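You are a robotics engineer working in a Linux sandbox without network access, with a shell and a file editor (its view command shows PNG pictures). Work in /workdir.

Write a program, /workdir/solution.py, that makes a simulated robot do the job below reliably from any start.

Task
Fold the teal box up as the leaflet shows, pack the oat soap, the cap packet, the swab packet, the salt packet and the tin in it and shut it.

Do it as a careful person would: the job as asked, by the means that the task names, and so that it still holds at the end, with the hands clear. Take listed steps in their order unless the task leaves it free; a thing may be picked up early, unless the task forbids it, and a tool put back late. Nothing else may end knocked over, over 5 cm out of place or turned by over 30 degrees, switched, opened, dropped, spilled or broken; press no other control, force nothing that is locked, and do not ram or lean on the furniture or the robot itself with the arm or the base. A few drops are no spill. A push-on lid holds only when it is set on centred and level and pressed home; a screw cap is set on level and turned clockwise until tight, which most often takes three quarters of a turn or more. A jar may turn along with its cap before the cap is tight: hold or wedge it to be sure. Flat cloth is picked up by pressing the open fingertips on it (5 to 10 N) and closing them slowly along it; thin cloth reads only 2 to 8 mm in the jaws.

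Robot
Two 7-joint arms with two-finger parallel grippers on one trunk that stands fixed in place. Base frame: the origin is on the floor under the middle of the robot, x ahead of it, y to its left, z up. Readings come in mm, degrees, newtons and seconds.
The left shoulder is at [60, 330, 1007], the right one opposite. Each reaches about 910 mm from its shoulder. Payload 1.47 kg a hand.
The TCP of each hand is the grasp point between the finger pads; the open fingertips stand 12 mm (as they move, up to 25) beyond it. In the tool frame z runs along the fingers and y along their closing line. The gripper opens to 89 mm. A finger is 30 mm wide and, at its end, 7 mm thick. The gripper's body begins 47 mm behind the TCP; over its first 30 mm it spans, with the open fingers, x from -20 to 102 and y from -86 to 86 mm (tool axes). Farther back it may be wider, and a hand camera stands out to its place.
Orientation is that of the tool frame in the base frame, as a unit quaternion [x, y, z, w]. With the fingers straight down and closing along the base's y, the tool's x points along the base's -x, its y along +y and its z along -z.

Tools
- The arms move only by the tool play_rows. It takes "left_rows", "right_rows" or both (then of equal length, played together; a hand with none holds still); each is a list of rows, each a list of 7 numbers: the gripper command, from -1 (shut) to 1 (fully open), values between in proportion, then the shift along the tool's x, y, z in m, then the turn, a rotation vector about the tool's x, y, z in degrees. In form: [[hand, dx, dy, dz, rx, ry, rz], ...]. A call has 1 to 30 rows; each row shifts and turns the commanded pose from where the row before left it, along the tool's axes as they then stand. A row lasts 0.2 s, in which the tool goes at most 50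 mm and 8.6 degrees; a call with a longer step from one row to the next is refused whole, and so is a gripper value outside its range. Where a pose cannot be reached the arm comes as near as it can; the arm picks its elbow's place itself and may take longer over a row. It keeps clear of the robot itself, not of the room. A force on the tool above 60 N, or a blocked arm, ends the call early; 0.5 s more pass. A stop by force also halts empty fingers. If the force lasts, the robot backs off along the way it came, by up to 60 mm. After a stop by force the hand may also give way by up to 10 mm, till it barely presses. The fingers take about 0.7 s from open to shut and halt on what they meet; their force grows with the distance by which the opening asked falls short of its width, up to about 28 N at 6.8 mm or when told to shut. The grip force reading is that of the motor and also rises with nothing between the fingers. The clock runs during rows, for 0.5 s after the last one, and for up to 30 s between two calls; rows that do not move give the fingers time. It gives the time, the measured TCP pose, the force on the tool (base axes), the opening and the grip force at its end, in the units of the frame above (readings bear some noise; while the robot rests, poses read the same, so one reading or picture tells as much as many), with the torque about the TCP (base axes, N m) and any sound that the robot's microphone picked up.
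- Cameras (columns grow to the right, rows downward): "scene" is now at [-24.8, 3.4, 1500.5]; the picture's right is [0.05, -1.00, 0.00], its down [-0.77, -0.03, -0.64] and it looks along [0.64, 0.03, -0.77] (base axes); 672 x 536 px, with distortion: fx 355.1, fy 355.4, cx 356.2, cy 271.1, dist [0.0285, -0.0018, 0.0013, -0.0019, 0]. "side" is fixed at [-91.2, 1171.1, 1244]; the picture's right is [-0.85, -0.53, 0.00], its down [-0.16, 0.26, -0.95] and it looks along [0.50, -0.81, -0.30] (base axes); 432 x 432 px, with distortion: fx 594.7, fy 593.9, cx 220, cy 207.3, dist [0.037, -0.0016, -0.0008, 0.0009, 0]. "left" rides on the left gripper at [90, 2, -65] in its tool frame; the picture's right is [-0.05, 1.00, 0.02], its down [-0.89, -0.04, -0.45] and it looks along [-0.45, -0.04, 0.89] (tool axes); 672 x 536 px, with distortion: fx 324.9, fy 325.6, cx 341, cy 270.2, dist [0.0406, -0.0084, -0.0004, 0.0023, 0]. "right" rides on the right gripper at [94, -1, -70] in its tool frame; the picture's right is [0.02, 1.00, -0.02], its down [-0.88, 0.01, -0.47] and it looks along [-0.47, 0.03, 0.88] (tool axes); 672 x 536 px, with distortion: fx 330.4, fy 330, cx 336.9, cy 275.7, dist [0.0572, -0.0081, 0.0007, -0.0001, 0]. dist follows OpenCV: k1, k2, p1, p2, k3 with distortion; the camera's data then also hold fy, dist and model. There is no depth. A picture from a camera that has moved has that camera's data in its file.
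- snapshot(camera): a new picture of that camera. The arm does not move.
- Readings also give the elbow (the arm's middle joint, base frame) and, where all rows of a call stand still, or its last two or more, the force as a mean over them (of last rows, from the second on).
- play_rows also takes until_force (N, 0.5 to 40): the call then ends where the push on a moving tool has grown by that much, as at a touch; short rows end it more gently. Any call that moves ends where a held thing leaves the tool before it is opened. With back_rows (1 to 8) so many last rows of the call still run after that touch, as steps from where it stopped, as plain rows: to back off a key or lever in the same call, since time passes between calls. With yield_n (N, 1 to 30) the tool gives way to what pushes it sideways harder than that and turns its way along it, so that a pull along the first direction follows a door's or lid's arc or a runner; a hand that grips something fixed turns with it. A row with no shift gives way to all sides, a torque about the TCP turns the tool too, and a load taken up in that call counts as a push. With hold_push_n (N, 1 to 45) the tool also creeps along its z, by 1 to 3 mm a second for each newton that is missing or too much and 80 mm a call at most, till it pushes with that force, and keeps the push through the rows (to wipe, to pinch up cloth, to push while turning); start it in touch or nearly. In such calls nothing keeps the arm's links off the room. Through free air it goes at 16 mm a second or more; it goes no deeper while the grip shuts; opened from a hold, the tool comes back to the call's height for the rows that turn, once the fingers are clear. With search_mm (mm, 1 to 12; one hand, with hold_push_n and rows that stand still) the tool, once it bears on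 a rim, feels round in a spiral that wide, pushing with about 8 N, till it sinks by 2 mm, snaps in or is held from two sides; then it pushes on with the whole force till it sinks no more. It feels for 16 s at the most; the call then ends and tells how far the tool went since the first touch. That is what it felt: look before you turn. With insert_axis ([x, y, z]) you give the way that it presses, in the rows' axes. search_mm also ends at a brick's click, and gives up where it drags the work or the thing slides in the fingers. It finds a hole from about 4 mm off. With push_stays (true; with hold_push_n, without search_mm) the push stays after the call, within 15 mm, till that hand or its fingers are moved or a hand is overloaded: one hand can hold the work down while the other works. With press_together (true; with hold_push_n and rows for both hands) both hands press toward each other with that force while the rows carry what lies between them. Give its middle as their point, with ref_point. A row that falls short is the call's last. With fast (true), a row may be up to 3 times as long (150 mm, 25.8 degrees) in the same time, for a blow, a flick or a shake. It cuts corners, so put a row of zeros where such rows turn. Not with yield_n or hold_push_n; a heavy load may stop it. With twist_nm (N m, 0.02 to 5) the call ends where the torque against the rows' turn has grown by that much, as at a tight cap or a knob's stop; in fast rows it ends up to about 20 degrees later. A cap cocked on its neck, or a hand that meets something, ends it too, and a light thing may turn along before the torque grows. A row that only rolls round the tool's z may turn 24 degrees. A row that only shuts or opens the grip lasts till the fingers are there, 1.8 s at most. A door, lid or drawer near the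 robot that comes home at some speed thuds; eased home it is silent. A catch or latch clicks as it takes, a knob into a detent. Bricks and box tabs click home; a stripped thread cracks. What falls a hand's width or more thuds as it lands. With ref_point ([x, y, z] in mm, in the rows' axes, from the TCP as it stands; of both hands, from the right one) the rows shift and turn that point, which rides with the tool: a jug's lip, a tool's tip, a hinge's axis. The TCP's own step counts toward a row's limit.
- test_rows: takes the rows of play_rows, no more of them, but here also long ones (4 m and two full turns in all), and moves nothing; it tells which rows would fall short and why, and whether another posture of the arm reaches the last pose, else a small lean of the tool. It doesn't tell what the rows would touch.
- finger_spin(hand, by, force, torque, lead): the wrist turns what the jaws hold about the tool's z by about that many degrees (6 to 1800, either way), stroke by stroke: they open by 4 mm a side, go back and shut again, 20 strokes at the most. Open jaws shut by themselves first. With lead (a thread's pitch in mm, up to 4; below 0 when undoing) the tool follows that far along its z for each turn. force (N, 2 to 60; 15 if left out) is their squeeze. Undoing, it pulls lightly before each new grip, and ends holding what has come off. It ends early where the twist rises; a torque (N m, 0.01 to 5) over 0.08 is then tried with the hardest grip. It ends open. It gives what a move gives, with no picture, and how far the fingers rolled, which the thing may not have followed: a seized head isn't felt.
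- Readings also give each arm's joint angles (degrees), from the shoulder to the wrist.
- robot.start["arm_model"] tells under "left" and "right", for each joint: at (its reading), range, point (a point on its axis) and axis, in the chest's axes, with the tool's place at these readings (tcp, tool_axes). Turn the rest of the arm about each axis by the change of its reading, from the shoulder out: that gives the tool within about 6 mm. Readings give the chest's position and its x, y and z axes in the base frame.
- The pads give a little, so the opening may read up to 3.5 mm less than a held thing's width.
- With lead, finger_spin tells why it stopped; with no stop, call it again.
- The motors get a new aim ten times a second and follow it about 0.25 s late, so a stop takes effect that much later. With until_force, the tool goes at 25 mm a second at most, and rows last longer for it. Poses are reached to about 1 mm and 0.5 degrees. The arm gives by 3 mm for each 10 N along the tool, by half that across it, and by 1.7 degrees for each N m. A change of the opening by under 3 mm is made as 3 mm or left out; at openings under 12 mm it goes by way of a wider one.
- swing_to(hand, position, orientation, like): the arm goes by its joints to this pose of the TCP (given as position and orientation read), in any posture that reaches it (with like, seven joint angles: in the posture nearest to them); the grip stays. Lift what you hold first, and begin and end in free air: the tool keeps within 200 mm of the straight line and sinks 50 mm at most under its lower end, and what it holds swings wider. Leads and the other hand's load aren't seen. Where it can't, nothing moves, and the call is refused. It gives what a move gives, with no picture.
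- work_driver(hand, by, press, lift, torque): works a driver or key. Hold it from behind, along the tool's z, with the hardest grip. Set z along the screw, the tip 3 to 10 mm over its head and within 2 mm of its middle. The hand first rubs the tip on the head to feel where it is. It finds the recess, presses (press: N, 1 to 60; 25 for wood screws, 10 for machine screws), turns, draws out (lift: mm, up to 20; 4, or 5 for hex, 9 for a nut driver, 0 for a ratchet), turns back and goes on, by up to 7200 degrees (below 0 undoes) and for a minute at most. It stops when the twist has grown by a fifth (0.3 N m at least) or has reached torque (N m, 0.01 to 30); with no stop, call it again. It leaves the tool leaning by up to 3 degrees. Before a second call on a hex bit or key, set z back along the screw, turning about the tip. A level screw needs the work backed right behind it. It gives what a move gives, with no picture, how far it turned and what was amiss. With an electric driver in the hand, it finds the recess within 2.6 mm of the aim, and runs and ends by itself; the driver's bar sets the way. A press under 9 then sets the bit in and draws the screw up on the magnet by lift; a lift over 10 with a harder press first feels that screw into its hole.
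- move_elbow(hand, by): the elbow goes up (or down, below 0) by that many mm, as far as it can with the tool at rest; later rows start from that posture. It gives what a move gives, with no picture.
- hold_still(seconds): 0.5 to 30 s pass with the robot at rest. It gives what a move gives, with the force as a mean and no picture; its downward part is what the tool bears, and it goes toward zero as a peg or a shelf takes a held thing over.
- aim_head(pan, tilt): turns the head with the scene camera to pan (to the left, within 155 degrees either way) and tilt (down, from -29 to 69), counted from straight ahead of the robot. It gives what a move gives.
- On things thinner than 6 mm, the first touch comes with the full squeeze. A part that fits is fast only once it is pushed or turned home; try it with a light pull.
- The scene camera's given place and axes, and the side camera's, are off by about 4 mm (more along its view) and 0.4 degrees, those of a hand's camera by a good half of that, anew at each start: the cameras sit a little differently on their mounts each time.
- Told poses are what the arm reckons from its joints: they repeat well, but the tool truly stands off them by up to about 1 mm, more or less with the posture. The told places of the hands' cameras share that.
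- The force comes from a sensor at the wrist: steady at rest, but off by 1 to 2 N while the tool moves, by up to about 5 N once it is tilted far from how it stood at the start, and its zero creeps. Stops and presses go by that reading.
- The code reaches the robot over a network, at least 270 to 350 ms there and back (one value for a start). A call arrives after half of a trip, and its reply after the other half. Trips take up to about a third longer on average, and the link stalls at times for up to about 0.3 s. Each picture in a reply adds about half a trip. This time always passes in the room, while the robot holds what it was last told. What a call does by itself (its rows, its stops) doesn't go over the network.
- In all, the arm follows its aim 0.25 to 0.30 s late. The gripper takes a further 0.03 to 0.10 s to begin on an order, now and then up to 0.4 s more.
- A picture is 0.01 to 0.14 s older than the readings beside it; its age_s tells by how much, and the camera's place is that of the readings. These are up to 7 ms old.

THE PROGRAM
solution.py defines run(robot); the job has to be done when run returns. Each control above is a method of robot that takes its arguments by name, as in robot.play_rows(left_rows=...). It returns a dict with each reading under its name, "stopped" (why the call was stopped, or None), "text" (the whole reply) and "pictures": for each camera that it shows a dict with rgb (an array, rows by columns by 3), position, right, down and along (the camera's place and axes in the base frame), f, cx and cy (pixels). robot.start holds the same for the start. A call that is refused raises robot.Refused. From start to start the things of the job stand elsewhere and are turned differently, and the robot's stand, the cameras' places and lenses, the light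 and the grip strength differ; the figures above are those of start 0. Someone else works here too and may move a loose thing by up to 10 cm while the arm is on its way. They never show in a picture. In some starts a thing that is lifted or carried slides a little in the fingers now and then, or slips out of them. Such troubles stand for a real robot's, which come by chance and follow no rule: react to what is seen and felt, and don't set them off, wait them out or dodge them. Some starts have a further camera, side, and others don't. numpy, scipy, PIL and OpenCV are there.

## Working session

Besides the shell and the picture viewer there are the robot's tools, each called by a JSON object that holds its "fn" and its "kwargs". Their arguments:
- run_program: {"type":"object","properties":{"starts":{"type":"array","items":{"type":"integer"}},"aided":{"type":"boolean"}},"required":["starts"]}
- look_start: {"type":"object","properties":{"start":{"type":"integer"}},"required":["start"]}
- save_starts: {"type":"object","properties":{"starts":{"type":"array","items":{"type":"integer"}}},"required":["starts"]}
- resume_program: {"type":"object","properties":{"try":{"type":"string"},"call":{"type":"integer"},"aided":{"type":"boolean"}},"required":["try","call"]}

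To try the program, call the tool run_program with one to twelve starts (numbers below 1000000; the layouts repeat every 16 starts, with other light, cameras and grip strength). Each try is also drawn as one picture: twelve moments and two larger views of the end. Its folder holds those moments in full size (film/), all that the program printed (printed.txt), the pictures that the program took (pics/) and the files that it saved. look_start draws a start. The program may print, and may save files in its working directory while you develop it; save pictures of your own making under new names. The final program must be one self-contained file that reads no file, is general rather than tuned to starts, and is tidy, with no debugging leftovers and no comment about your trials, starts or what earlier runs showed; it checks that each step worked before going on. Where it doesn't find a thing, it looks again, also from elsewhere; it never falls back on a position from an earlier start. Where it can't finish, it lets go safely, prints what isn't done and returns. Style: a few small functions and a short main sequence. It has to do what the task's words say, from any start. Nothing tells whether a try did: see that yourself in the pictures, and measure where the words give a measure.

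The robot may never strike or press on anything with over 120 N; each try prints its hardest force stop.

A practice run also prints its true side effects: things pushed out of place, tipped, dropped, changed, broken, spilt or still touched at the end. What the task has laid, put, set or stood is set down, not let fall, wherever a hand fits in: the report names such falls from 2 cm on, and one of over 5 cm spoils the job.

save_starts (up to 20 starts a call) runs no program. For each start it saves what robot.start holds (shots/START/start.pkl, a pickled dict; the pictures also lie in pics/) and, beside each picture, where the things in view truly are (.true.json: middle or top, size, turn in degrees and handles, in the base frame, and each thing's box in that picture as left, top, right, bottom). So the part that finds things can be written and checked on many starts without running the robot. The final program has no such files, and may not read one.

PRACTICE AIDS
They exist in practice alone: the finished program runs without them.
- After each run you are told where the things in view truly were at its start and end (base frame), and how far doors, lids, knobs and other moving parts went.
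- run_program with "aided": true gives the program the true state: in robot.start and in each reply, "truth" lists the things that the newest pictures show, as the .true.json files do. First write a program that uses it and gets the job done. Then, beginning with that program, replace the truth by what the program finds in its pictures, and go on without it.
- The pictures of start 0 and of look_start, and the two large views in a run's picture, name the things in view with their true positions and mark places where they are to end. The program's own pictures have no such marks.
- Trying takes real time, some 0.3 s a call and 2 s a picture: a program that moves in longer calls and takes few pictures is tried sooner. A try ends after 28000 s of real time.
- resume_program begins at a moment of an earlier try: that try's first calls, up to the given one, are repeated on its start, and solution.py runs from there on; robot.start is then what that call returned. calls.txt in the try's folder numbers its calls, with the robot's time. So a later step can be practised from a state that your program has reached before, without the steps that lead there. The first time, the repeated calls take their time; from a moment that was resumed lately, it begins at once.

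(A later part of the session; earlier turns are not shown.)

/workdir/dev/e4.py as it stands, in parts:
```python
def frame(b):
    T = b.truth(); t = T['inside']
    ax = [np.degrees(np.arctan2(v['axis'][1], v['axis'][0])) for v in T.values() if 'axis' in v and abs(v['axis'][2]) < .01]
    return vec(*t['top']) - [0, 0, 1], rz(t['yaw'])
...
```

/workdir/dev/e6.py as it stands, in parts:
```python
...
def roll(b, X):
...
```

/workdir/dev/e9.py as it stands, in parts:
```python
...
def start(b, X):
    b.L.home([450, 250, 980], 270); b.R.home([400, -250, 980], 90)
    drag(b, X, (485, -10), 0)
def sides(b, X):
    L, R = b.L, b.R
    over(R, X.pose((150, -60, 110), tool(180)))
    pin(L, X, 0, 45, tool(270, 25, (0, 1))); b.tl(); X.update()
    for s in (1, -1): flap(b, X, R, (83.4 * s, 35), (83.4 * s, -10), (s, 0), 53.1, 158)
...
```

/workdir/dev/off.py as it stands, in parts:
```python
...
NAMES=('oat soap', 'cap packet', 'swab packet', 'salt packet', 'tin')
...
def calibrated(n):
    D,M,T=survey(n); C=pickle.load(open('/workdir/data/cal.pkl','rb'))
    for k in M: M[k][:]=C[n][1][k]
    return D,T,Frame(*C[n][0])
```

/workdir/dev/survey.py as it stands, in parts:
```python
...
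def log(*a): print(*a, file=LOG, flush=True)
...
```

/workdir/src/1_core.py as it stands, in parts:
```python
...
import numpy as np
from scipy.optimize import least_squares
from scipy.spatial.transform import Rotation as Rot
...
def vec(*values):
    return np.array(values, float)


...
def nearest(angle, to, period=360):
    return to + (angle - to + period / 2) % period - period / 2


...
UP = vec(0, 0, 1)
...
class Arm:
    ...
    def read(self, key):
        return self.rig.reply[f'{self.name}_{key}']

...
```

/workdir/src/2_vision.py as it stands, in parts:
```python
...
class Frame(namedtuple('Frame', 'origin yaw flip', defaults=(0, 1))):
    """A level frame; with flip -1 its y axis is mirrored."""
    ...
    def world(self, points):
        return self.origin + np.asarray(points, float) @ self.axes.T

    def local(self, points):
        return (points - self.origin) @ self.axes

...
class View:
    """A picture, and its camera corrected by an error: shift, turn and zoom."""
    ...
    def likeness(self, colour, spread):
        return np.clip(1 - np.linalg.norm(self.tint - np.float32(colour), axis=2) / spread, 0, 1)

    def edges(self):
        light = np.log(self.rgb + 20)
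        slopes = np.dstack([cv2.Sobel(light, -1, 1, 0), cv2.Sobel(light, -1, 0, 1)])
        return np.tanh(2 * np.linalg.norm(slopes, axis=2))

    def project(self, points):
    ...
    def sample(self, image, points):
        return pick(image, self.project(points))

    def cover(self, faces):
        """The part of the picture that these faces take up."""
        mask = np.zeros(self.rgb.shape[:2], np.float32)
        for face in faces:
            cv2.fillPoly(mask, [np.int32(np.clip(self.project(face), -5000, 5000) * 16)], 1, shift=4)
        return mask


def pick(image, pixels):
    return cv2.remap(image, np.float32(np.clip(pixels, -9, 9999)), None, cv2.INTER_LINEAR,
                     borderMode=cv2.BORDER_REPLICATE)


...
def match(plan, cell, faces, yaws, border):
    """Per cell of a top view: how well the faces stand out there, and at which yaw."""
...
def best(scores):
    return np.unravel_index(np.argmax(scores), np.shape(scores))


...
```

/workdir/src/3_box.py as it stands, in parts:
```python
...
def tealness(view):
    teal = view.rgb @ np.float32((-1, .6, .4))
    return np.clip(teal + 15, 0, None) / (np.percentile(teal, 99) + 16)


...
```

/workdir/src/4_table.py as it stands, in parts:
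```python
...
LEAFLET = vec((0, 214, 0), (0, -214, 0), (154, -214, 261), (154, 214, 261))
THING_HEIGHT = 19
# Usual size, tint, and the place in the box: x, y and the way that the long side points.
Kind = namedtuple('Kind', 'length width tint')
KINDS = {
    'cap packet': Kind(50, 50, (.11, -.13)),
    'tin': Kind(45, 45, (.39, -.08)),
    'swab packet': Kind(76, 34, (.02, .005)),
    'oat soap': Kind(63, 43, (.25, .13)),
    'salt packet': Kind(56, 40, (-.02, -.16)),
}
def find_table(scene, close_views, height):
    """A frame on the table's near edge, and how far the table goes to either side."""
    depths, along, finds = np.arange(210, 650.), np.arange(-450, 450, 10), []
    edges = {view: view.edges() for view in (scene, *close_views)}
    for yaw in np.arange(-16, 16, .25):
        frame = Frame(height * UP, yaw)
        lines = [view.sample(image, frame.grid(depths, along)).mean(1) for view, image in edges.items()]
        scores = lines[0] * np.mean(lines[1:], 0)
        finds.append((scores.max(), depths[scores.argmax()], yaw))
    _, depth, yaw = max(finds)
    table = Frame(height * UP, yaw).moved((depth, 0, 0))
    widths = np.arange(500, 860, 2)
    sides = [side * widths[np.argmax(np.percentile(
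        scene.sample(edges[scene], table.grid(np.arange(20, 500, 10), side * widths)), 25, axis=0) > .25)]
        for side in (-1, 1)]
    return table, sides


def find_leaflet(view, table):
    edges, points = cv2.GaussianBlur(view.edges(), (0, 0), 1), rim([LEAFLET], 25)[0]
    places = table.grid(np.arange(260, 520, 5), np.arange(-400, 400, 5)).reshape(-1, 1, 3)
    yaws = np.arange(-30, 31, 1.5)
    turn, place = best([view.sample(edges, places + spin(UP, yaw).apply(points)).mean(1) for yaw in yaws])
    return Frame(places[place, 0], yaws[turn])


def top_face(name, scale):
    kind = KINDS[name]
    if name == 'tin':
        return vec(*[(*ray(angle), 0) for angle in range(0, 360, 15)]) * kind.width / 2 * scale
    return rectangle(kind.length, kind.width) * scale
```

View /workdir/tmp/a.png

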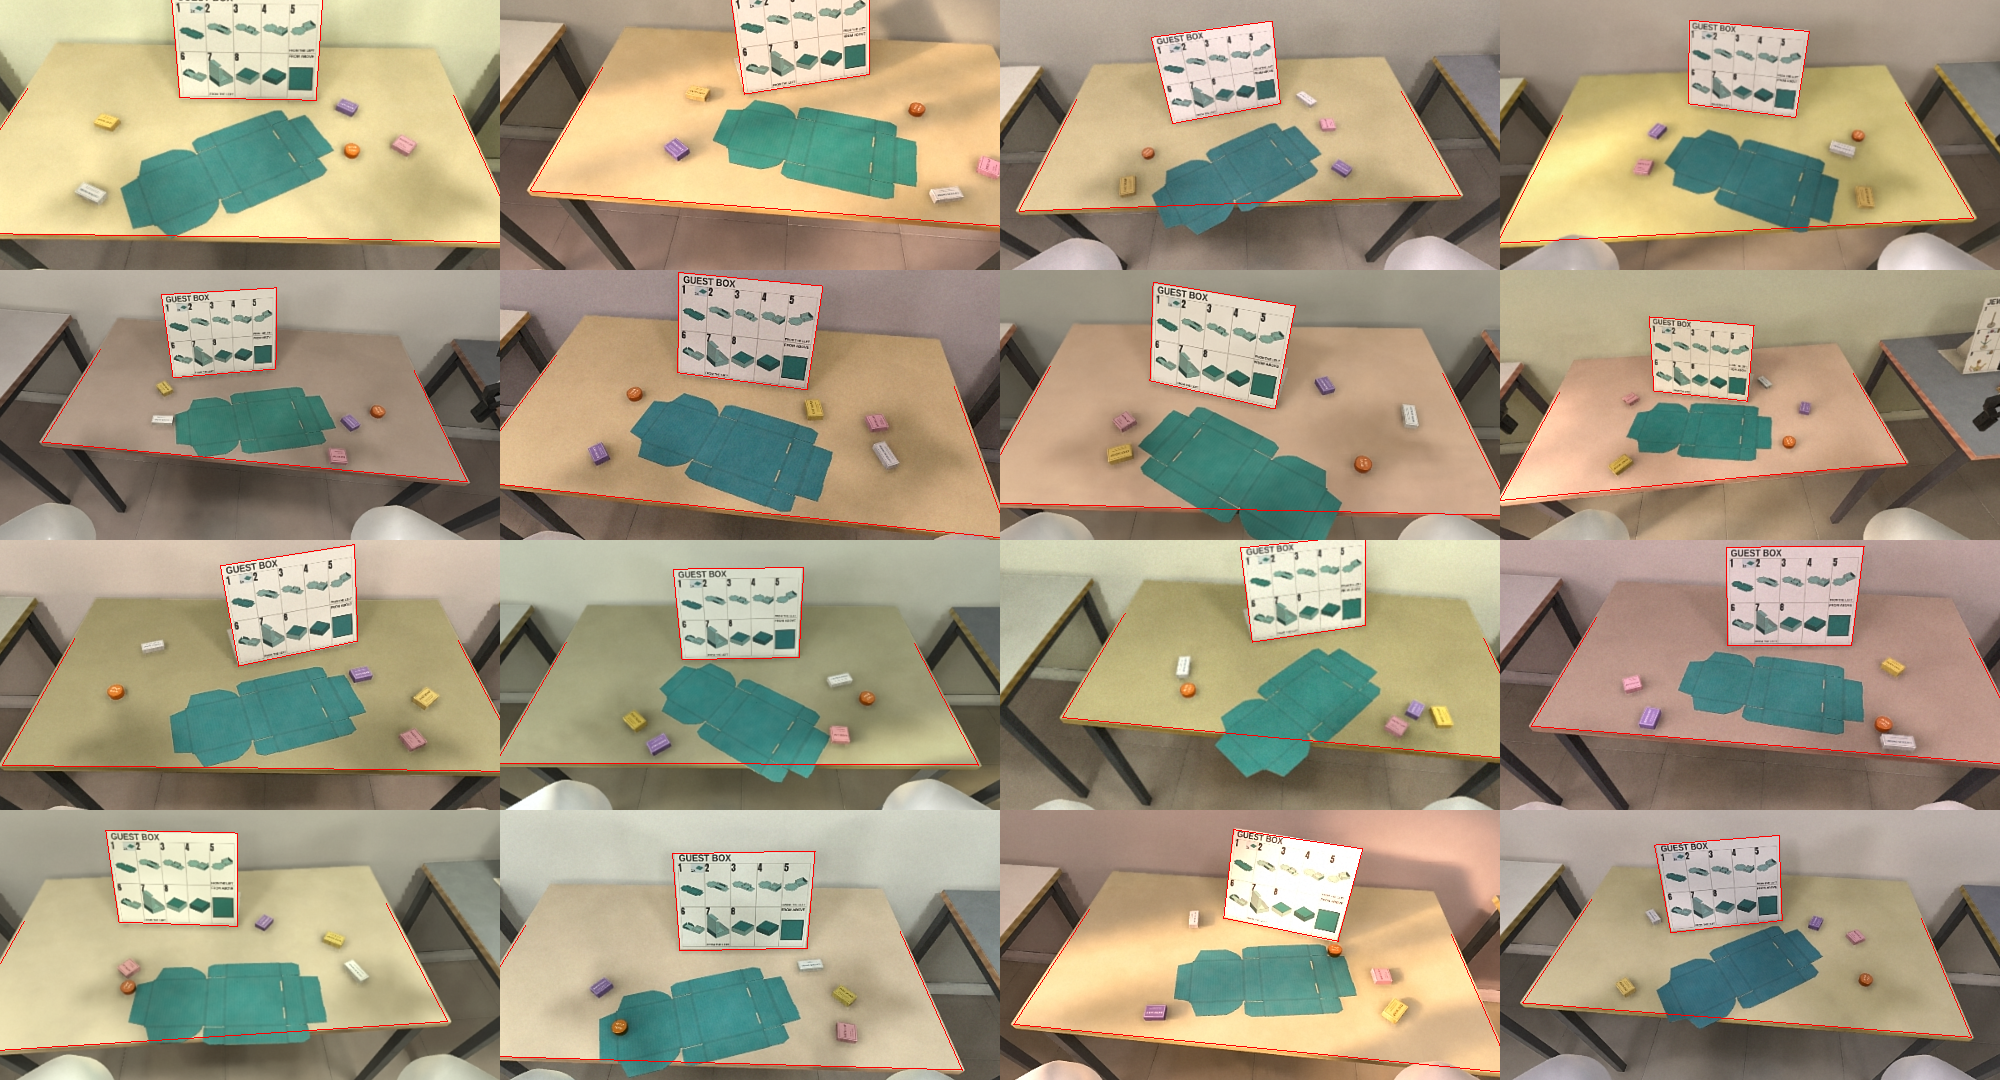

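```bash
cd /workdir && python3 - <<'E'
s=open('/workdir/src/4_table.py').read()
a=s.index("    widths = np.arange(500"); b=s.index("def find_leaflet")
s=s[:a]+'''    sides = []
    for across in np.arange(-400, -860, -2), np.arange(400, 860, 2):
        lines = np.percentile(scene.sample(edges[scene], table.grid(np.arange(20, 500, 10), across)), 25, 0)
        sides.append(across[np.argmax(lines > .3 * lines.max() + .7 * np.median(lines[:50]))])
    return table, sides


'''+s[b:]
s+='''

Thing = namedtuple('Thing', 'name frame scale score')


def spot_thing(view, name, frame, xs, ys, allowed=None, scales=(1,)):
    """The best match for a thing's top within a region of the table."""
    grid = frame.grid(xs, ys)
    plan = view.sample(view.likeness(KINDS[name].tint, .2), grid + THING_HEIGHT * UP)
    finds = []
    for scale in scales:
        scores, yaws = match(plan, xs[1] - xs[0], [top_face(name, scale)], range(-90, 90, 6), 12)
        spot = best(scores if allowed is None else scores * allowed(grid))
        finds.append(Thing(name, Frame(grid[spot], frame.yaw + yaws[spot]), scale, scores[spot]))
    return max(finds, key=lambda thing: thing.score), scores * (1 if allowed is None else allowed(grid)), grid
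'''
open('/workdir/src/4_table.py','w').write(s)
E
cat > tmp/t4.py <<'E'
exec(open('dev/off.py').read())
TB=pickle.load(open('data/tab.pkl','rb'))
for n in range(16):
    D,T,fr=calibrated(n); v=D[0]['view']; tb,sides,lf=Frame(*TB[n][0]),TB[n][1],Frame(*TB[n][2]); s=''
    hidden=v.cover([lf.world(LEAFLET)])
    for nm in NAMES:
        th,sc,grid=spot_thing(v,nm,tb,np.arange(0,620,3),np.arange(sides[0]+20,sides[1]-20,3),lambda g:1-v.sample(hidden,g+19*UP))
        d=np.linalg.norm((grid-T[nm]['centre'])[...,:2],axis=2)
        s+=f" | {np.linalg.norm((th.frame.origin-T[nm]['centre'])[:2]):4.0f} {nearest(th.frame.yaw-T[nm]['yaw'],0,90 if nm=='cap packet' else 180)*(nm!='tin'):4.0f} {sc[d<25].max():.2f}/{sc[d>45].max():.2f}"
    print(f'{n:2}',s)
E
python3 tmp/t4.py
```

```text
 0  |    8   -3 0.39/0.15 |   10    5 0.56/0.19 |    4   -0 0.39/0.21 |   12   -9 0.58/0.24 |   10    0 0.40/0.00
 1  |    4    0 0.21/0.14 |    1    8 0.45/0.16 |    8   -1 0.42/0.18 |    5    2 0.62/0.20 |    1   -0 0.55/0.05
 2  |   12    0 0.21/0.10 |    8  -19 0.41/0.11 |  465   84 0.19/0.27 |    4    3 0.69/0.29 |   13   -0 0.41/0.00
 3  |  631   57 0.09/0.23 |    8   -7 0.66/0.29 |    5   25 0.37/0.21 |    6    6 0.68/0.22 |    7   -0 0.52/0.00
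 4  |   12   -1 0.55/0.20 |   10   -1 0.35/0.24 |  284   44 0.29/0.34 |   12  -28 0.55/0.17 |   23    0 0.45/0.03
 5  |    1    2 0.35/0.16 |    6    3 0.43/0.14 |    4    6 0.39/0.25 |    4   -5 0.66/0.24 |    1    0 0.55/0.00
 6  |    7   -2 0.46/0.09 |    8    3 0.36/0.19 |    2   -3 0.34/0.29 |    9  -14 0.56/0.20 |    1   -0 0.56/0.01
 7  |    5   -2 0.39/0.08 |    6   -2 0.20/0.16 |    5    2 0.28/0.25 |    8    4 0.57/0.16 |    2   -0 0.56/0.02
 8  |   18   -5 0.30/0.17 |    9   -7 0.64/0.20 |    3   -7 0.32/0.20 |   11  -11 0.64/0.20 |    3   -0 0.45/0.01
 9  |    4    7 0.37/0.16 |    5   -8 0.59/0.16 |  485  -52 0.22/0.26 |    5    7 0.64/0.17 |    2   -0 0.44/0.00
10  |   12  -85 0.27/0.19 |   11   -2 0.65/0.21 |    4    3 0.36/0.21 |    8    0 0.64/0.26 |    1   -0 0.46/0.00
11  |    4    8 0.47/0.08 |  666  -26 0.18/0.22 |  106    0 0.25/0.27 |    7  -86 0.41/0.19 |    1    0 0.46/0.01
12  |   12   -2 0.42/0.09 |    7   -8 0.42/0.24 |  660  -25 0.17/0.28 |   10    4 0.52/0.13 |    8   -0 0.48/0.00
13  |    8   -9 0.50/0.12 |    7   -3 0.47/0.09 |  390   10 0.14/0.34 |   10   -3 0.55/0.24 |    2    0 0.36/0.00
14  |    7    3 0.36/0.16 |    4    0 0.38/0.25 |    3   -3 0.39/0.15 |    3   -1 0.51/0.14 |    5    0 0.61/0.02
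15  |    8    0 0.40/0.14 |   12    5 0.47/0.14 |  551  -41 0.25/0.30 |   13    4 0.57/0.26 |   10   -0 0.52/0.00
```

```bash
cd /workdir && python3 - <<'E'
s=open('/workdir/src/4_table.py').read()
a=s.index("def top_face")
s=s[:a]+'''Thing = namedtuple('Thing', 'score name frame length width')


def spot_thing(view, name, centre, radius, cell, allowed):
    """Where four edges of the thing's size close round its colour, near a point of the table."""
    kind, span, finds = KINDS[name], np.arange(-radius, radius, cell), []
    light = np.log(view.rgb + 20)

    def mean(image, length, width):
        return cv2.blur(image, (int(width / cell) | 1, int(length / cell) | 1))

    for yaw in np.arange(-90, 90, 3 * cell):
        grid = Frame(centre, yaw).grid(span, span)
        pixels = view.project(grid + THING_HEIGHT * UP)
        slopes = [np.linalg.norm(slope, axis=2) for slope in np.gradient(pick(light, pixels), cell, axis=(0, 1))]
        straight = .4 if name == 'tin' else .85
        ends = mean(np.tanh(15 * slopes[0]), 0, straight * kind.width)
        sides = mean(np.tanh(15 * slopes[1]), straight * kind.length, 0)
        tint = mean(pick(view.tint, pixels), .7 * kind.length, .7 * kind.width)
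        colour = np.exp(-((tint - kind.tint) ** 2).sum(2) / kind.spread ** 2) * allowed(grid)
        for scale in np.arange(.9, 1.11, .034) if cell < 2 else [1]:
            long, wide = (round(scale * size / cell / 2) for size in kind[:2])
            scores = colour * (np.roll(ends, long, 0) * np.roll(ends, -long, 0)
                               * np.roll(sides, wide, 1) * np.roll(sides, -wide, 1)) ** .25
            spot = best(scores)
            finds.append(Thing(scores[spot], name, Frame(grid[spot], yaw), scale * kind.length, scale * kind.width))
    return max(finds, key=lambda thing: thing.score)
'''
s=s.replace("'length width tint'","'length width tint spread'").replace("(.11, -.13))","(.11, -.12), .13)").replace("(.39, -.08))","(.38, -.08), .22)").replace("(.02, .005))","(.035, .005), .11)").replace("(.25, .13))","(.24, .12), .15)").replace("(-.02, -.16))","(-.015, -.16), .13)")
open('/workdir/src/4_table.py','w').write(s)
E
cat > tmp/t4.py <<'E'
exec(open('dev/off.py').read())
TB=pickle.load(open('data/tab.pkl','rb'))
hand=len(sys.argv)>1
for n in range(16):
    D,T,fr=calibrated(n); v=D[0]['view']; tb,sides,lf=Frame(*TB[n][0]),TB[n][1],Frame(*TB[n][2]); s=''; t0=time.time()
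    for nm in NAMES:
        c=vec(*T[nm]['centre'][:2],tb.origin[2])
        if hand: v=[d['view'] for d in D if d['tag']==nm][0]
        hidden=v.cover([lf.world(LEAFLET)])
        def ok(g):
            l=tb.local(g); return (l[...,0]>0)*(l[...,0]<600)*(l[...,1]>sides[0]+20)*(l[...,1]<sides[1]-20)*(1-v.sample(hidden,g+19*UP))
        a=(c+(7,-9,0),90,1) if hand else (tb.world((300,0,0)),720,3)
        th=spot_thing(v,nm,*a,ok)
        t2=spot_thing(v,nm,*a,lambda g:ok(g)*(np.linalg.norm(g-c,axis=2)>45))
        s+=f" | {np.linalg.norm(th.frame.origin-c):4.1f} {nearest(th.frame.yaw-T[nm]['yaw'],0,90 if nm=='cap packet' else 180)*(nm!='tin'):3.0f} {th.length-T[nm]['size'][0]:2.0f} {th.score:.2f}/{t2.score:.2f}"
    print(f'{n:2}',s,round(time.time()-t0))
E
(python3 tmp/t4.py > tmp/o1.txt &  python3 tmp/t4.py h > tmp/o2.txt; wait); cat tmp/o1.txt; echo; cat tmp/o2.txt
```

```text
 0  |  1.8   4  4 0.45/0.29 |  7.0  -3  0 0.46/0.24 |  2.3  -2  5 0.48/0.24 |  2.0  -2  0 0.51/0.14 | 10.1   0  3 0.79/0.14 13
 1  | 23.1  -1  0 0.30/0.19 |  5.8   4  0 0.42/0.28 |  6.6   1  6 0.62/0.18 |  4.3  -2 -3 0.62/0.14 |  2.2  -0  0 0.82/0.23 13
 2  | 12.5   4 -3 0.37/0.18 |  1.9  -3  0 0.37/0.19 |  2.7  -2 -4 0.50/0.25 |  2.4  -2  2 0.54/0.17 |  9.5   0  4 0.65/0.18 13
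 3  | 174.7 -84 -3 0.33/0.33 |  4.3  -1  0 0.39/0.27 |  0.7   4 -4 0.53/0.20 |  3.9   0 -1 0.50/0.13 |  4.8  -0  1 0.66/0.13 13
 4  |  0.8  -1  3 0.47/0.15 |  4.7  -4  0 0.58/0.26 |  0.7   2  5 0.70/0.45 |  1.9   8  3 0.45/0.18 | 17.6  -0 -3 0.71/0.21 13
 5  |  1.9  -4 -2 0.48/0.35 |  2.6   0  0 0.52/0.31 |  2.4   0  2 0.68/0.33 |  2.1  -8  2 0.62/0.19 |  2.4  -0 -2 0.79/0.17 13
 6  |  2.5  -1  0 0.51/0.23 |  7.2   1  0 0.40/0.26 |  3.4   1 -2 0.67/0.31 |  0.7  -1 -3 0.58/0.14 |  3.8  -0  1 0.82/0.18 13
 7  | 23.1  -4 -4 0.46/0.17 | 26.7  -5  0 0.24/0.21 |  3.4   2  4 0.42/0.28 |  3.1  -1  0 0.39/0.08 |  1.5  -0 -3 0.79/0.21 12
 8  |  4.2  -4 -2 0.54/0.25 |  4.9   3  0 0.67/0.25 |  5.1   0  3 0.68/0.35 |  2.9   2 -4 0.54/0.18 | 12.1   0 -2 0.71/0.17 12
 9  |  3.3  -2  1 0.52/0.20 |  3.3   4  0 0.66/0.16 |  2.7   2 -1 0.63/0.37 |  1.2   1 -1 0.63/0.16 |  8.3   0 -3 0.68/0.18 12
10  |  5.6   0 -2 0.48/0.33 |  4.9   5  0 0.61/0.21 |  2.4  -2 -5 0.67/0.45 |  1.2   1  4 0.58/0.21 |  5.8  -0 -2 0.71/0.13 12
11  |  4.0   4  4 0.48/0.10 |  6.2  -2  0 0.58/0.36 |  1.0  -3 -5 0.62/0.32 |  5.9   1 -4 0.53/0.29 |  4.9   0  0 0.72/0.16 12
12  | 20.0   3  1 0.42/0.29 |  3.2  -3  0 0.34/0.21 |  2.5  -2  0 0.60/0.25 |  3.4   0 -2 0.41/0.07 |  6.0  -0  2 0.70/0.12 12
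13  | 641.4 -16  5 0.52/0.52 |  3.9   2  0 0.46/0.18 |  4.6   3  0 0.49/0.32 |  3.2  -4  1 0.53/0.16 |  2.3   0  3 0.77/0.10 12
14  |  5.5   0 -2 0.38/0.37 |  3.3   0  0 0.38/0.37 |  2.7  -3  3 0.59/0.19 |  1.7  -1 -2 0.52/0.09 |  2.9   0 -1 0.79/0.13 12
15  |  0.2   2  5 0.41/0.19 | 15.8   1  0 0.38/0.18 |  2.2   0  3 0.51/0.38 |  5.0   0 -1 0.51/0.19 |  8.1  -0  4 0.78/0.14 12

 0  |  0.4  -2 -0 0.88/0.14 |  2.3   0 -3 0.92/0.09 |  1.3  -2 -0 0.96/0.29 |  0.8   1 -2 0.92/0.02 |  0.8   0 -2 0.98/0.21 6
 1  |  3.7  -1 -4 0.93/0.36 |  2.6   1 -3 0.97/0.18 |  2.5   1  1 0.96/0.41 |  1.0   1 -3 0.88/0.01 |  0.4  -0 -3 0.92/0.07 6
 2  |  2.9   1 -3 0.92/0.32 |  3.5   0 -2 0.91/0.11 |  1.4   1 -1 0.95/0.25 |  1.0   1 -2 0.96/0.02 |  3.4  -0 -0 0.94/0.27 6
 3  |  1.5   0 -7 0.92/0.48 |  2.6  -1 -3 0.84/0.04 |  2.0   1 -1 0.98/0.21 |  0.7   0 -1 0.88/0.01 |  1.5  -0 -4 0.99/0.11 6
 4  |  0.7  -1 -1 0.97/0.12 |  1.2  -1  0 0.90/0.32 |  2.5  -1 -0 0.97/0.48 |  1.2  -1 -3 0.93/0.06 |  1.2  -0 -3 0.99/0.10 6
 5  |  2.0  -1 -2 0.90/0.34 |  3.6   0 -3 0.94/0.25 |  2.5   0  2 0.95/0.29 |  0.9   1 -2 0.91/0.01 |  1.8  -0 -3 0.97/0.11 6
 6  |  1.9   2 -4 0.95/0.25 |  2.8   1 -3 0.97/0.21 |  0.4   1  1 0.96/0.32 |  1.7  -1 -1 0.94/0.08 |  1.4  -0 -4 0.91/0.05 6
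 7  |  2.4  -1 -2 0.80/0.12 |  5.4   1 -3 0.93/0.28 |  2.6  -1 -1 0.94/0.23 |  3.4  -1 -2 0.90/0.07 |  2.3  -0 -4 0.97/0.14 6
 8  |  1.9  -1 -4 0.96/0.29 |  1.7   0 -3 0.98/0.10 |  0.7   0  1 0.70/0.12 |  0.8  -1 -4 0.99/0.03 |  2.7   0 -3 0.73/0.03 6
 9  |  0.2   1 -1 0.88/0.22 |  0.6   1 -2 0.95/0.21 |  0.7  -1 -1 0.96/0.43 |  0.5   1 -1 0.96/0.04 |  1.0  -0 -6 0.93/0.08 6
10  |  5.0   0  0 0.84/0.43 |  5.1  -1 -3 0.85/0.28 |  1.0  -2  0 0.76/0.53 |  2.5  -2  0 0.89/0.22 |  0.7  -0 -3 0.96/0.07 6
11  |  1.6   1  2 0.92/0.07 |  1.3   1  0 0.95/0.14 |  3.3   0 -2 0.88/0.55 |  1.2   1 -2 0.93/0.16 |  2.2  -0 -4 0.77/0.06 6
12  |  0.6   0 -1 0.90/0.16 |  3.7   0 -3 0.91/0.11 |  1.7  -2  0 0.89/0.26 |  1.2   0 -2 0.91/0.03 |  2.9   0 -2 0.90/0.21 6
13  |  2.4  -1 -1 0.90/0.09 |  0.8  -1 -5 0.92/0.28 | 11.1   0 -2 0.83/0.42 |  0.2  -1 -1 0.94/0.08 |  0.9   0 -2 0.92/0.05 6
14  |  2.4   0 -2 0.94/0.28 |  3.2   0 -3 0.83/0.08 |  3.5   0  6 0.98/0.23 |  0.0  -1 -2 0.97/0.05 |  0.4  -0 -2 0.96/0.08 6
15  |  2.6  -1 -1 0.96/0.17 |  3.9   1 -2 0.88/0.04 |  0.9   0  1 0.94/0.40 |  2.0   0 -1 0.96/0.02 |  1.4  -0 -0 0.95/0.05 6
```

```bash
cd /workdir && cat >> src/4_table.py <<'E'


def glimpse(view, name, grid, hidden):
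    """Per point of a 3 mm grid: how much it looks like a printed patch of the thing's colour."""
    kind, pixels = KINDS[name], view.project(grid + THING_HEIGHT / 2 * UP)
    free = 1 - cv2.dilate(np.maximum(hidden, tealness(view) > .5), np.ones((5, 5)))
    busy = cv2.GaussianBlur(pick(view.edges() * free, pixels), (0, 0), 2, borderType=cv2.BORDER_CONSTANT)
    busy = cv2.erode(busy, cv2.getStructuringElement(cv2.MORPH_ELLIPSE, (9, 9)), borderValue=0)
    tint = cv2.GaussianBlur(pick(view.tint, pixels), (0, 0), 3)
    ground = np.median(tint, (0, 1))
    off = np.linalg.norm(tint - kind.tint, axis=2)
    apart = np.linalg.norm(tint - ground, axis=2)
    return busy * np.exp(-(off / kind.spread) ** 2) * apart / (apart + off)
E
cat > tmp/t5.py <<'E'
exec(open('dev/off.py').read())
TB=pickle.load(open('data/tab.pkl','rb'))
for n in list(range(16))+list(range(100,120)):
    D,T,fr=calibrated(n%16); v=D[0]['view']; tb,sides,lf=Frame(*TB[n%16][0]),TB[n%16][1],Frame(*TB[n%16][2]); s=''; t0=time.time()
    seen=NAMES
    if n>15:
        v=View(pickle.load(open(f'shots/{n}/start.pkl','rb'))['pictures']['scene'],np.zeros(7)); seen=[t['name'] for t in json.load(open(f'shots/{n}/pics/000_scene.true.json'))['things']]
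    hidden=v.cover([lf.world(LEAFLET),lf.world(LEAFLET*(1.25,1,0))])
    grid=tb.grid(np.arange(6,600,3),np.arange(sides[0]+12,sides[1]-12,3))
    for nm in NAMES:
        if nm not in seen: s+=' |'+' '*15; continue
        c=vec(*T[nm]['centre'][:2],tb.origin[2]); d=np.linalg.norm(grid-c,axis=2)
        sc=glimpse(v,nm,grid,hidden)
        s+=f" | {d[best(sc)]:4.0f} {sc[d<25].max():.2f}/{sc[d>50].max():.2f}"
    print(f'{n:3}',s)
E
python3 tmp/t5.py
```

```text
  0  |   25 0.78/0.27 |   26 0.45/0.41 |  728 0.43/0.49 |   15 0.66/0.09 |   16 0.71/0.11
  1  |   11 0.42/0.13 |  811 0.52/0.64 |   16 0.45/0.22 |    8 0.62/0.11 |   11 0.90/0.14
  2  |   15 0.33/0.14 |   20 0.82/0.40 |   31 0.47/0.32 |   13 0.70/0.18 |   15 0.70/0.08
  3  |   17 0.40/0.30 |   22 0.55/0.54 |   24 0.58/0.38 |   15 0.54/0.10 |   13 0.91/0.11
  4  |   22 0.71/0.10 |   16 0.77/0.29 |   13 0.57/0.20 |   19 0.76/0.13 |   20 0.89/0.12
  5  |   24 0.69/0.13 |   24 0.67/0.59 |   23 0.59/0.22 |   19 0.71/0.15 |   19 0.93/0.15
  6  |    9 0.64/0.08 |   23 0.65/0.44 |   15 0.65/0.21 |   20 0.72/0.09 |   13 0.89/0.16
  7  |   28 0.62/0.09 |  726 0.43/0.61 |    5 0.51/0.17 |    8 0.59/0.03 |   21 0.92/0.21
  8  |   31 0.57/0.27 |   18 0.51/0.38 |   18 0.53/0.41 |    8 0.63/0.09 |   19 0.74/0.09
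  9  |   32 0.70/0.32 |   11 0.59/0.26 |  611 0.40/0.59 |   14 0.67/0.09 |   11 0.78/0.09
 10  |   31 0.74/0.32 |   18 0.48/0.33 |  701 0.52/0.54 |   20 0.58/0.10 |   12 0.72/0.08
 11  |   15 0.62/0.04 |   31 0.62/0.42 |   16 0.42/0.11 |   28 0.71/0.14 |   19 0.75/0.19
 12  |   20 0.72/0.22 |   13 0.45/0.33 |  336 0.28/0.53 |   17 0.43/0.06 |   11 0.69/0.08
 13  |   24 0.55/0.16 |   14 0.58/0.27 |   11 0.48/0.43 |   18 0.64/0.11 |    6 0.37/0.06
 14  |   14 0.65/0.14 |  679 0.44/0.82 |    6 0.43/0.14 |    7 0.43/0.06 |   18 0.77/0.11
 15  |   24 0.54/0.21 |   28 0.68/0.36 |   30 0.67/0.41 |   28 0.75/0.16 |   15 0.92/0.09
100  |   25 0.65/0.17 |   16 0.58/0.19 |  878 0.49/0.81 |   17 0.74/0.30 |   14 0.91/0.10
101  |   28 0.65/0.46 |   15 0.61/0.36 |  762 0.50/0.71 |   10 0.55/0.12 |   16 0.62/0.09
102  |   13 0.64/0.47 |  622 0.24/0.43 |  245 0.32/0.51 |    9 0.42/0.04 |    9 0.52/0.10
103  |   24 0.64/0.09 |  720 0.15/0.55 |  595 0.33/0.56 |   20 0.56/0.08 |   23 0.85/0.25
104  |   49 0.64/0.79 |   11 0.61/0.53 |   29 0.78/0.78 |   13 0.79/0.14 |   11 0.79/0.10
105  |   17 0.77/0.13 |  520 0.51/0.66 |  200 0.53/0.75 |   12 0.65/0.09 |   10 0.90/0.19
106  |    2 0.81/0.20 |   31 0.62/0.39 |   29 0.63/0.60 |   16 0.79/0.14 |   15 0.81/0.13
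107  |   11 0.55/0.23 |   23 0.62/0.24 |  531 0.64/0.75 |   16 0.51/0.15 |   14 0.77/0.09
108  |  150 0.02/0.10 |  504 0.34/0.83 |  226 0.17/0.21 |   14 0.34/0.06 |   19 0.85/0.27
109  |   27 0.66/0.12 |   12 0.53/0.32 |  635 0.30/0.59 |   14 0.38/0.08 |    8 0.39/0.08
110  |   33 0.53/0.27 |   34 0.71/0.29 |  775 0.56/0.85 |   21 0.66/0.17 |   17 0.57/0.09
111  |   30 0.39/0.26 |  150 0.28/0.35 |    9 0.56/0.56 |   20 0.46/0.07 |   13 0.82/0.05
112  |   20 0.58/0.34 |   19 0.49/0.17 |  716 0.37/0.77 |   12 0.70/0.18 |    8 0.62/0.07
113  |   20 0.89/0.27 |   12 0.61/0.37 |  416 0.55/0.80 |   11 0.45/0.10 |   11 0.71/0.10
114  |   13 0.48/0.08 |   16 0.64/0.49 |  309 0.40/0.47 |   23 0.60/0.10 |   25 0.81/0.18
115  |   12 0.39/0.05 |   29 0.71/0.41 |   32 0.43/0.31 |   27 0.66/0.22 |   15 0.70/0.12
116  |   33 0.65/0.18 |   13 0.62/0.24 |  264 0.53/0.81 |   13 0.72/0.15 |   13 0.94/0.11
117  |   28 0.38/0.12 |   29 0.61/0.49 |  946 0.40/0.54 |    8 0.54/0.12 |   12 0.81/0.17
118  |   19 0.60/0.25 |   29 0.46/0.35 |  208 0.47/0.66 |    9 0.75/0.18 |    3 0.78/0.10
119  |   27 0.73/0.12 |  716 0.45/0.52 |  767 0.68/0.87 |   21 0.73/0.09 |   18 0.88/0.18
```

```bash
cd /workdir && cat > tmp/t6.py <<'E'
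exec(open('dev/off.py').read())
TB=pickle.load(open('data/tab.pkl','rb')); ims=[]
for n in list(range(16))+list(range(100,120)):
    D,T,fr=calibrated(n%16); v=D[0]['view']; tb,sides,lf=Frame(*TB[n%16][0]),TB[n%16][1],Frame(*TB[n%16][2]); s=''; t0=time.time()
    if n>15: v=View(pickle.load(open(f'shots/{n}/start.pkl','rb'))['pictures']['scene'],np.zeros(7))
    hidden=v.cover([lf.world(LEAFLET),lf.world(LEAFLET*(1.25,1,0))])
    grid=tb.grid(np.arange(6,600,3),np.linspace(sides[0]+12,sides[1]-12,440))
    px=v.project(grid+10*UP)
    free=pick(cv2.dilate(np.maximum(hidden, tealness(v) > .5), np.ones((5, 5))),px)<.1
    plan=pick(v.rgb,px); plan[~free]=np.median(plan[free],0)
    ground=cv2.medianBlur(np.uint8(plan),51)
    r=np.log((plan+20)/(ground+20.)); m=r.mean(2,keepdims=True)
    odd=np.linalg.norm(r-.8*m,axis=2)*free
    im=np.uint8(np.clip(odd*1200,0,255))[::-1,::-1].copy(); cv2.putText(im,str(n),(5,15),0,.5,255,1); im[0]=255; im[:,0]=255
    ims.append(im)
cv2.imwrite('tmp/a.png',np.vstack([np.hstack(ims[i:i+4]) for i in range(0,32,4)]))
E
python3 tmp/t6.py
```

```text
(no output)
```

View /workdir/tmp/a.png

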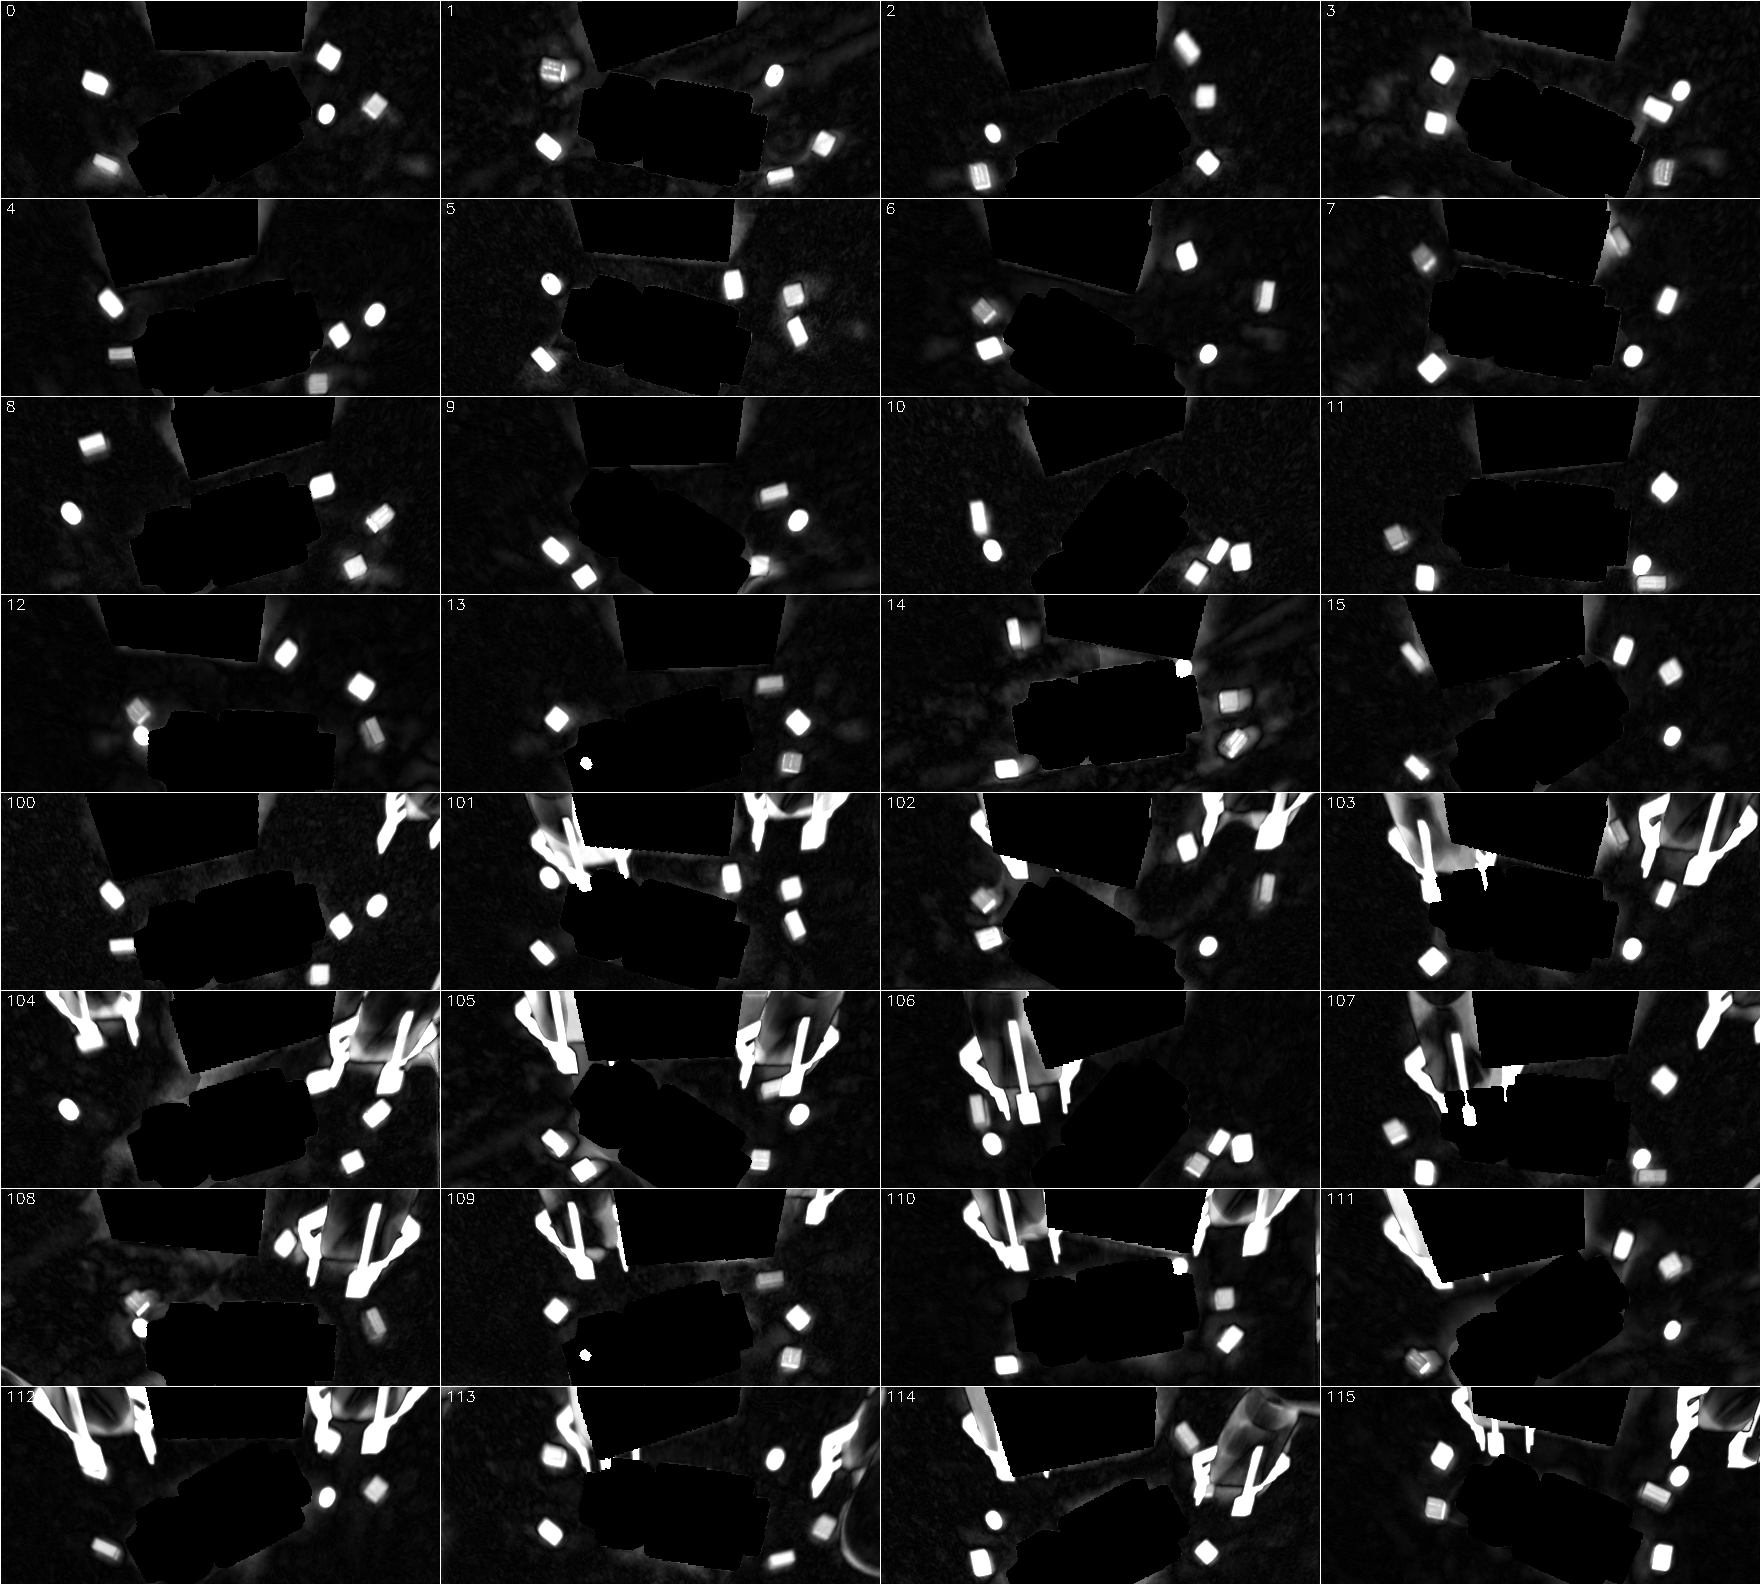

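```bash
cd /workdir && python3 - <<'E'
s=open('/workdir/src/4_table.py').read()
a=s.index("def glimpse")
s=s[:a]+'''def find_things(view, grid, hidden):
    """Rough places of the things: printed blobs on a 3 mm grid over the table, told apart by tint."""
    pixels = view.project(grid + THING_HEIGHT / 2 * UP)
    free = pick(cv2.dilate(np.maximum(hidden, tealness(view) > .5), np.ones((3, 3))), pixels) < .1
    plan = pick(view.rgb, pixels)
    tints = cv2.GaussianBlur(pick(view.tint, pixels), (0, 0), 2)
    plan[~free] = np.median(plan[free], 0)
    change = np.log((plan + 20) / (cv2.medianBlur(np.uint8(plan), 51) + 20.))
    odd = np.tanh(9 * np.linalg.norm(change - .8 * change.mean(2, keepdims=True), axis=2)) * free
    blobs = cv2.GaussianBlur(odd, (0, 0), 4.5) * cv2.GaussianBlur(pick(view.edges(), pixels), (0, 0), 8) ** .5
    places, costs = [], []
    for _ in range(10):
        spot = best(blobs)
        places.append(grid[spot])
        costs.append([np.linalg.norm(tints[spot] - kind.tint) / kind.spread - 2 * np.log(blobs[spot] + .01)
                      for kind in KINDS.values()])
        blobs[np.linalg.norm(grid - grid[spot], axis=2) < 42] = 0
    global DBG; DBG = places, np.array(costs)
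    return dict(zip(KINDS, vec(*places)[linear_sum_assignment(np.transpose(costs))[1]]))
'''
open('/workdir/src/4_table.py','w').write(s)
s=open('/workdir/src/1_core.py').read().replace("import least_squares","import least_squares, linear_sum_assignment")
open('/workdir/src/1_core.py','w').write(s)
E
cat > tmp/t5.py <<'E'
exec(open('dev/off.py').read())
TB=pickle.load(open('data/tab.pkl','rb'))
for n in list(range(16))+list(range(100,120)):
    D,T,fr=calibrated(n%16); v=D[0]['view']; tb,sides,lf=Frame(*TB[n%16][0]),TB[n%16][1],Frame(*TB[n%16][2]); s=''; t0=time.time()
    if n>15:
        S=pickle.load(open(f'shots/{n}/start.pkl','rb')); v=View(S['pictures']['scene'],np.zeros(7))
    hidden=v.cover([lf.world(LEAFLET),lf.world(LEAFLET*(1.25,1,0))])
    if n>15:
        hidden=cv2.dilate(hidden,np.ones((5,5)))
        for h in ('left','right'):
            p=vec(*S[h+'_position']); P=[p+(x,y,z) for x in (-120,70) for y in (-100,100) for z in (-20,350)]+[vec(*S[h+'_elbow'])]
            cv2.fillPoly(hidden,[cv2.convexHull(np.int32(np.clip(v.project(np.array(P)),-3000,3000)))],1)
    grid=tb.grid(np.arange(6,600,3),np.arange(sides[0]+20,sides[1]-20,3))
    F=find_things(v,grid,hidden); pl,co=DBG
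    real=np.array([min(np.linalg.norm((p-T[nm]['centre'])[:2]) for nm in NAMES)<30 for p in pl])
    for i,nm in enumerate(KINDS):
        c=vec(*T[nm]['centre'][:2],tb.origin[2])
        if v.sample(hidden,c[None,None])[0,0]>.5: s+=' |'+' '*15; continue
        k=np.argmin([np.linalg.norm(p-c) for p in pl])
        s+=f" | {np.linalg.norm(F[nm]-c):4.0f} {co[k,i]:.2f}/{co[~real,i].min():.2f}"
    print(f'{n:3}',s)
E
python3 tmp/t5.py
```

```text
  0  |    8 0.73/3.00 |    4 0.78/2.70 |    4 0.87/2.39 |    6 0.47/1.74 |    3 0.53/3.43
  1  |    4 0.93/1.77 |    4 0.45/2.79 |    4 0.95/2.24 |   19 0.94/2.61 |    6 0.52/2.06
  2  |    5 0.70/2.06 |    2 0.99/2.49 |    5 0.78/1.26 |    8 0.91/1.97 |    3 0.44/2.29
  3  |    7 0.55/2.13 |    1 0.50/2.46 |    7 0.52/1.45 |    6 1.10/1.72 |    3 0.34/2.59
  4  |    6 0.75/2.65 |    6 0.49/2.34 |    8 1.05/2.14 |    6 0.39/1.70 |    5 0.55/3.33
  5  |    4 0.74/2.08 |    2 0.40/1.95 |    1 0.71/1.79 |    7 0.52/1.14 |    6 0.53/2.43
  6  |   15 0.84/2.19 |    2 0.73/2.42 |    2 0.72/1.96 |    6 0.52/2.26 |    2 0.54/2.23
  7  |   22 1.26/2.05 |    5 0.39/2.29 |   16 1.08/1.96 |    5 0.57/1.87 |    5 0.46/2.87
  8  |    4 0.60/2.16 |    2 0.61/2.32 |    1 0.54/2.10 |   11 0.63/1.44 |    6 0.44/2.24
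  9  |    1 0.65/2.91 |    2 0.53/2.50 |    4 0.97/1.89 |    6 0.70/1.50 |    1 0.56/3.16
 10  |    3 0.59/2.12 |    4 0.61/2.51 |    5 0.73/1.03 |    7 0.66/1.91 |    4 0.65/2.24
 11  |    6 1.02/1.72 |    6 0.54/2.41 |   12 0.80/1.16 |    1 0.49/2.27 |    9 0.62/1.61
 12  |   20 1.06/2.55 |    6 0.86/3.04 |    5 1.39/1.98 |    6 0.50/2.30 |    7 0.83/2.77
 13  |    9 0.87/2.78 |    3 1.25/3.10 |    5 1.21/2.17 |    2 0.66/2.91 |    4 0.57/3.27
 14  |    6 0.90/2.07 |    8 0.36/2.30 |    5 0.81/1.50 |   10 0.66/2.10 |    5 0.82/2.51
 15  |    9 0.70/2.13 |    3 0.59/2.83 |    9 0.89/1.37 |    6 0.72/2.31 |    7 0.69/2.16
100  |    3 0.85/2.87 |                |   11 1.09/2.05 |                |    4 0.84/2.97
101  |                |                |   10 0.82/3.18 |                |               
102  |                |    6 0.97/3.55 |                |   12 1.44/2.86 |               
103  |                |   12 1.35/2.56 |                |                |               
104  |   15 0.59/3.24 |   14 1.10/2.69 |                |                |               
105  |    7 0.99/2.51 |                |                |   20 1.15/2.35 |    4 0.52/3.25
106  |    3 0.84/1.90 |                |                |    6 0.27/2.07 |   11 0.65/2.33
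107  |                |    3 0.55/3.09 |   19 0.74/1.91 |   15 0.77/2.82 |               
108  |  454 1.26/0.89 |   11 0.43/2.00 |                |                |               
109  |   14 0.78/3.10 |    8 1.25/3.17 |   30 2.40/2.40 |    6 0.42/2.66 |               
110  |                |                |                |   14 0.56/2.49 |    9 0.64/3.48
111  |    7 1.13/2.40 |    4 0.88/2.74 |                |                |    7 0.78/2.68
112  |                |                |  597 2.24/3.98 |                |               
113  |                |    9 0.96/3.57 |   10 0.96/3.79 |                |   23 1.10/4.62
114  |                |                |                |   10 0.75/1.92 |               
115  |   39 1.20/2.84 |                |                |    3 0.83/2.67 |               
116  |    9 0.99/3.32 |                |                |                |               
117  |                |                |                |                |               
118  |                |   12 0.76/3.30 |                |                |               
119  |                |    6 0.41/3.41 |                |   26 1.42/3.34 |               
```

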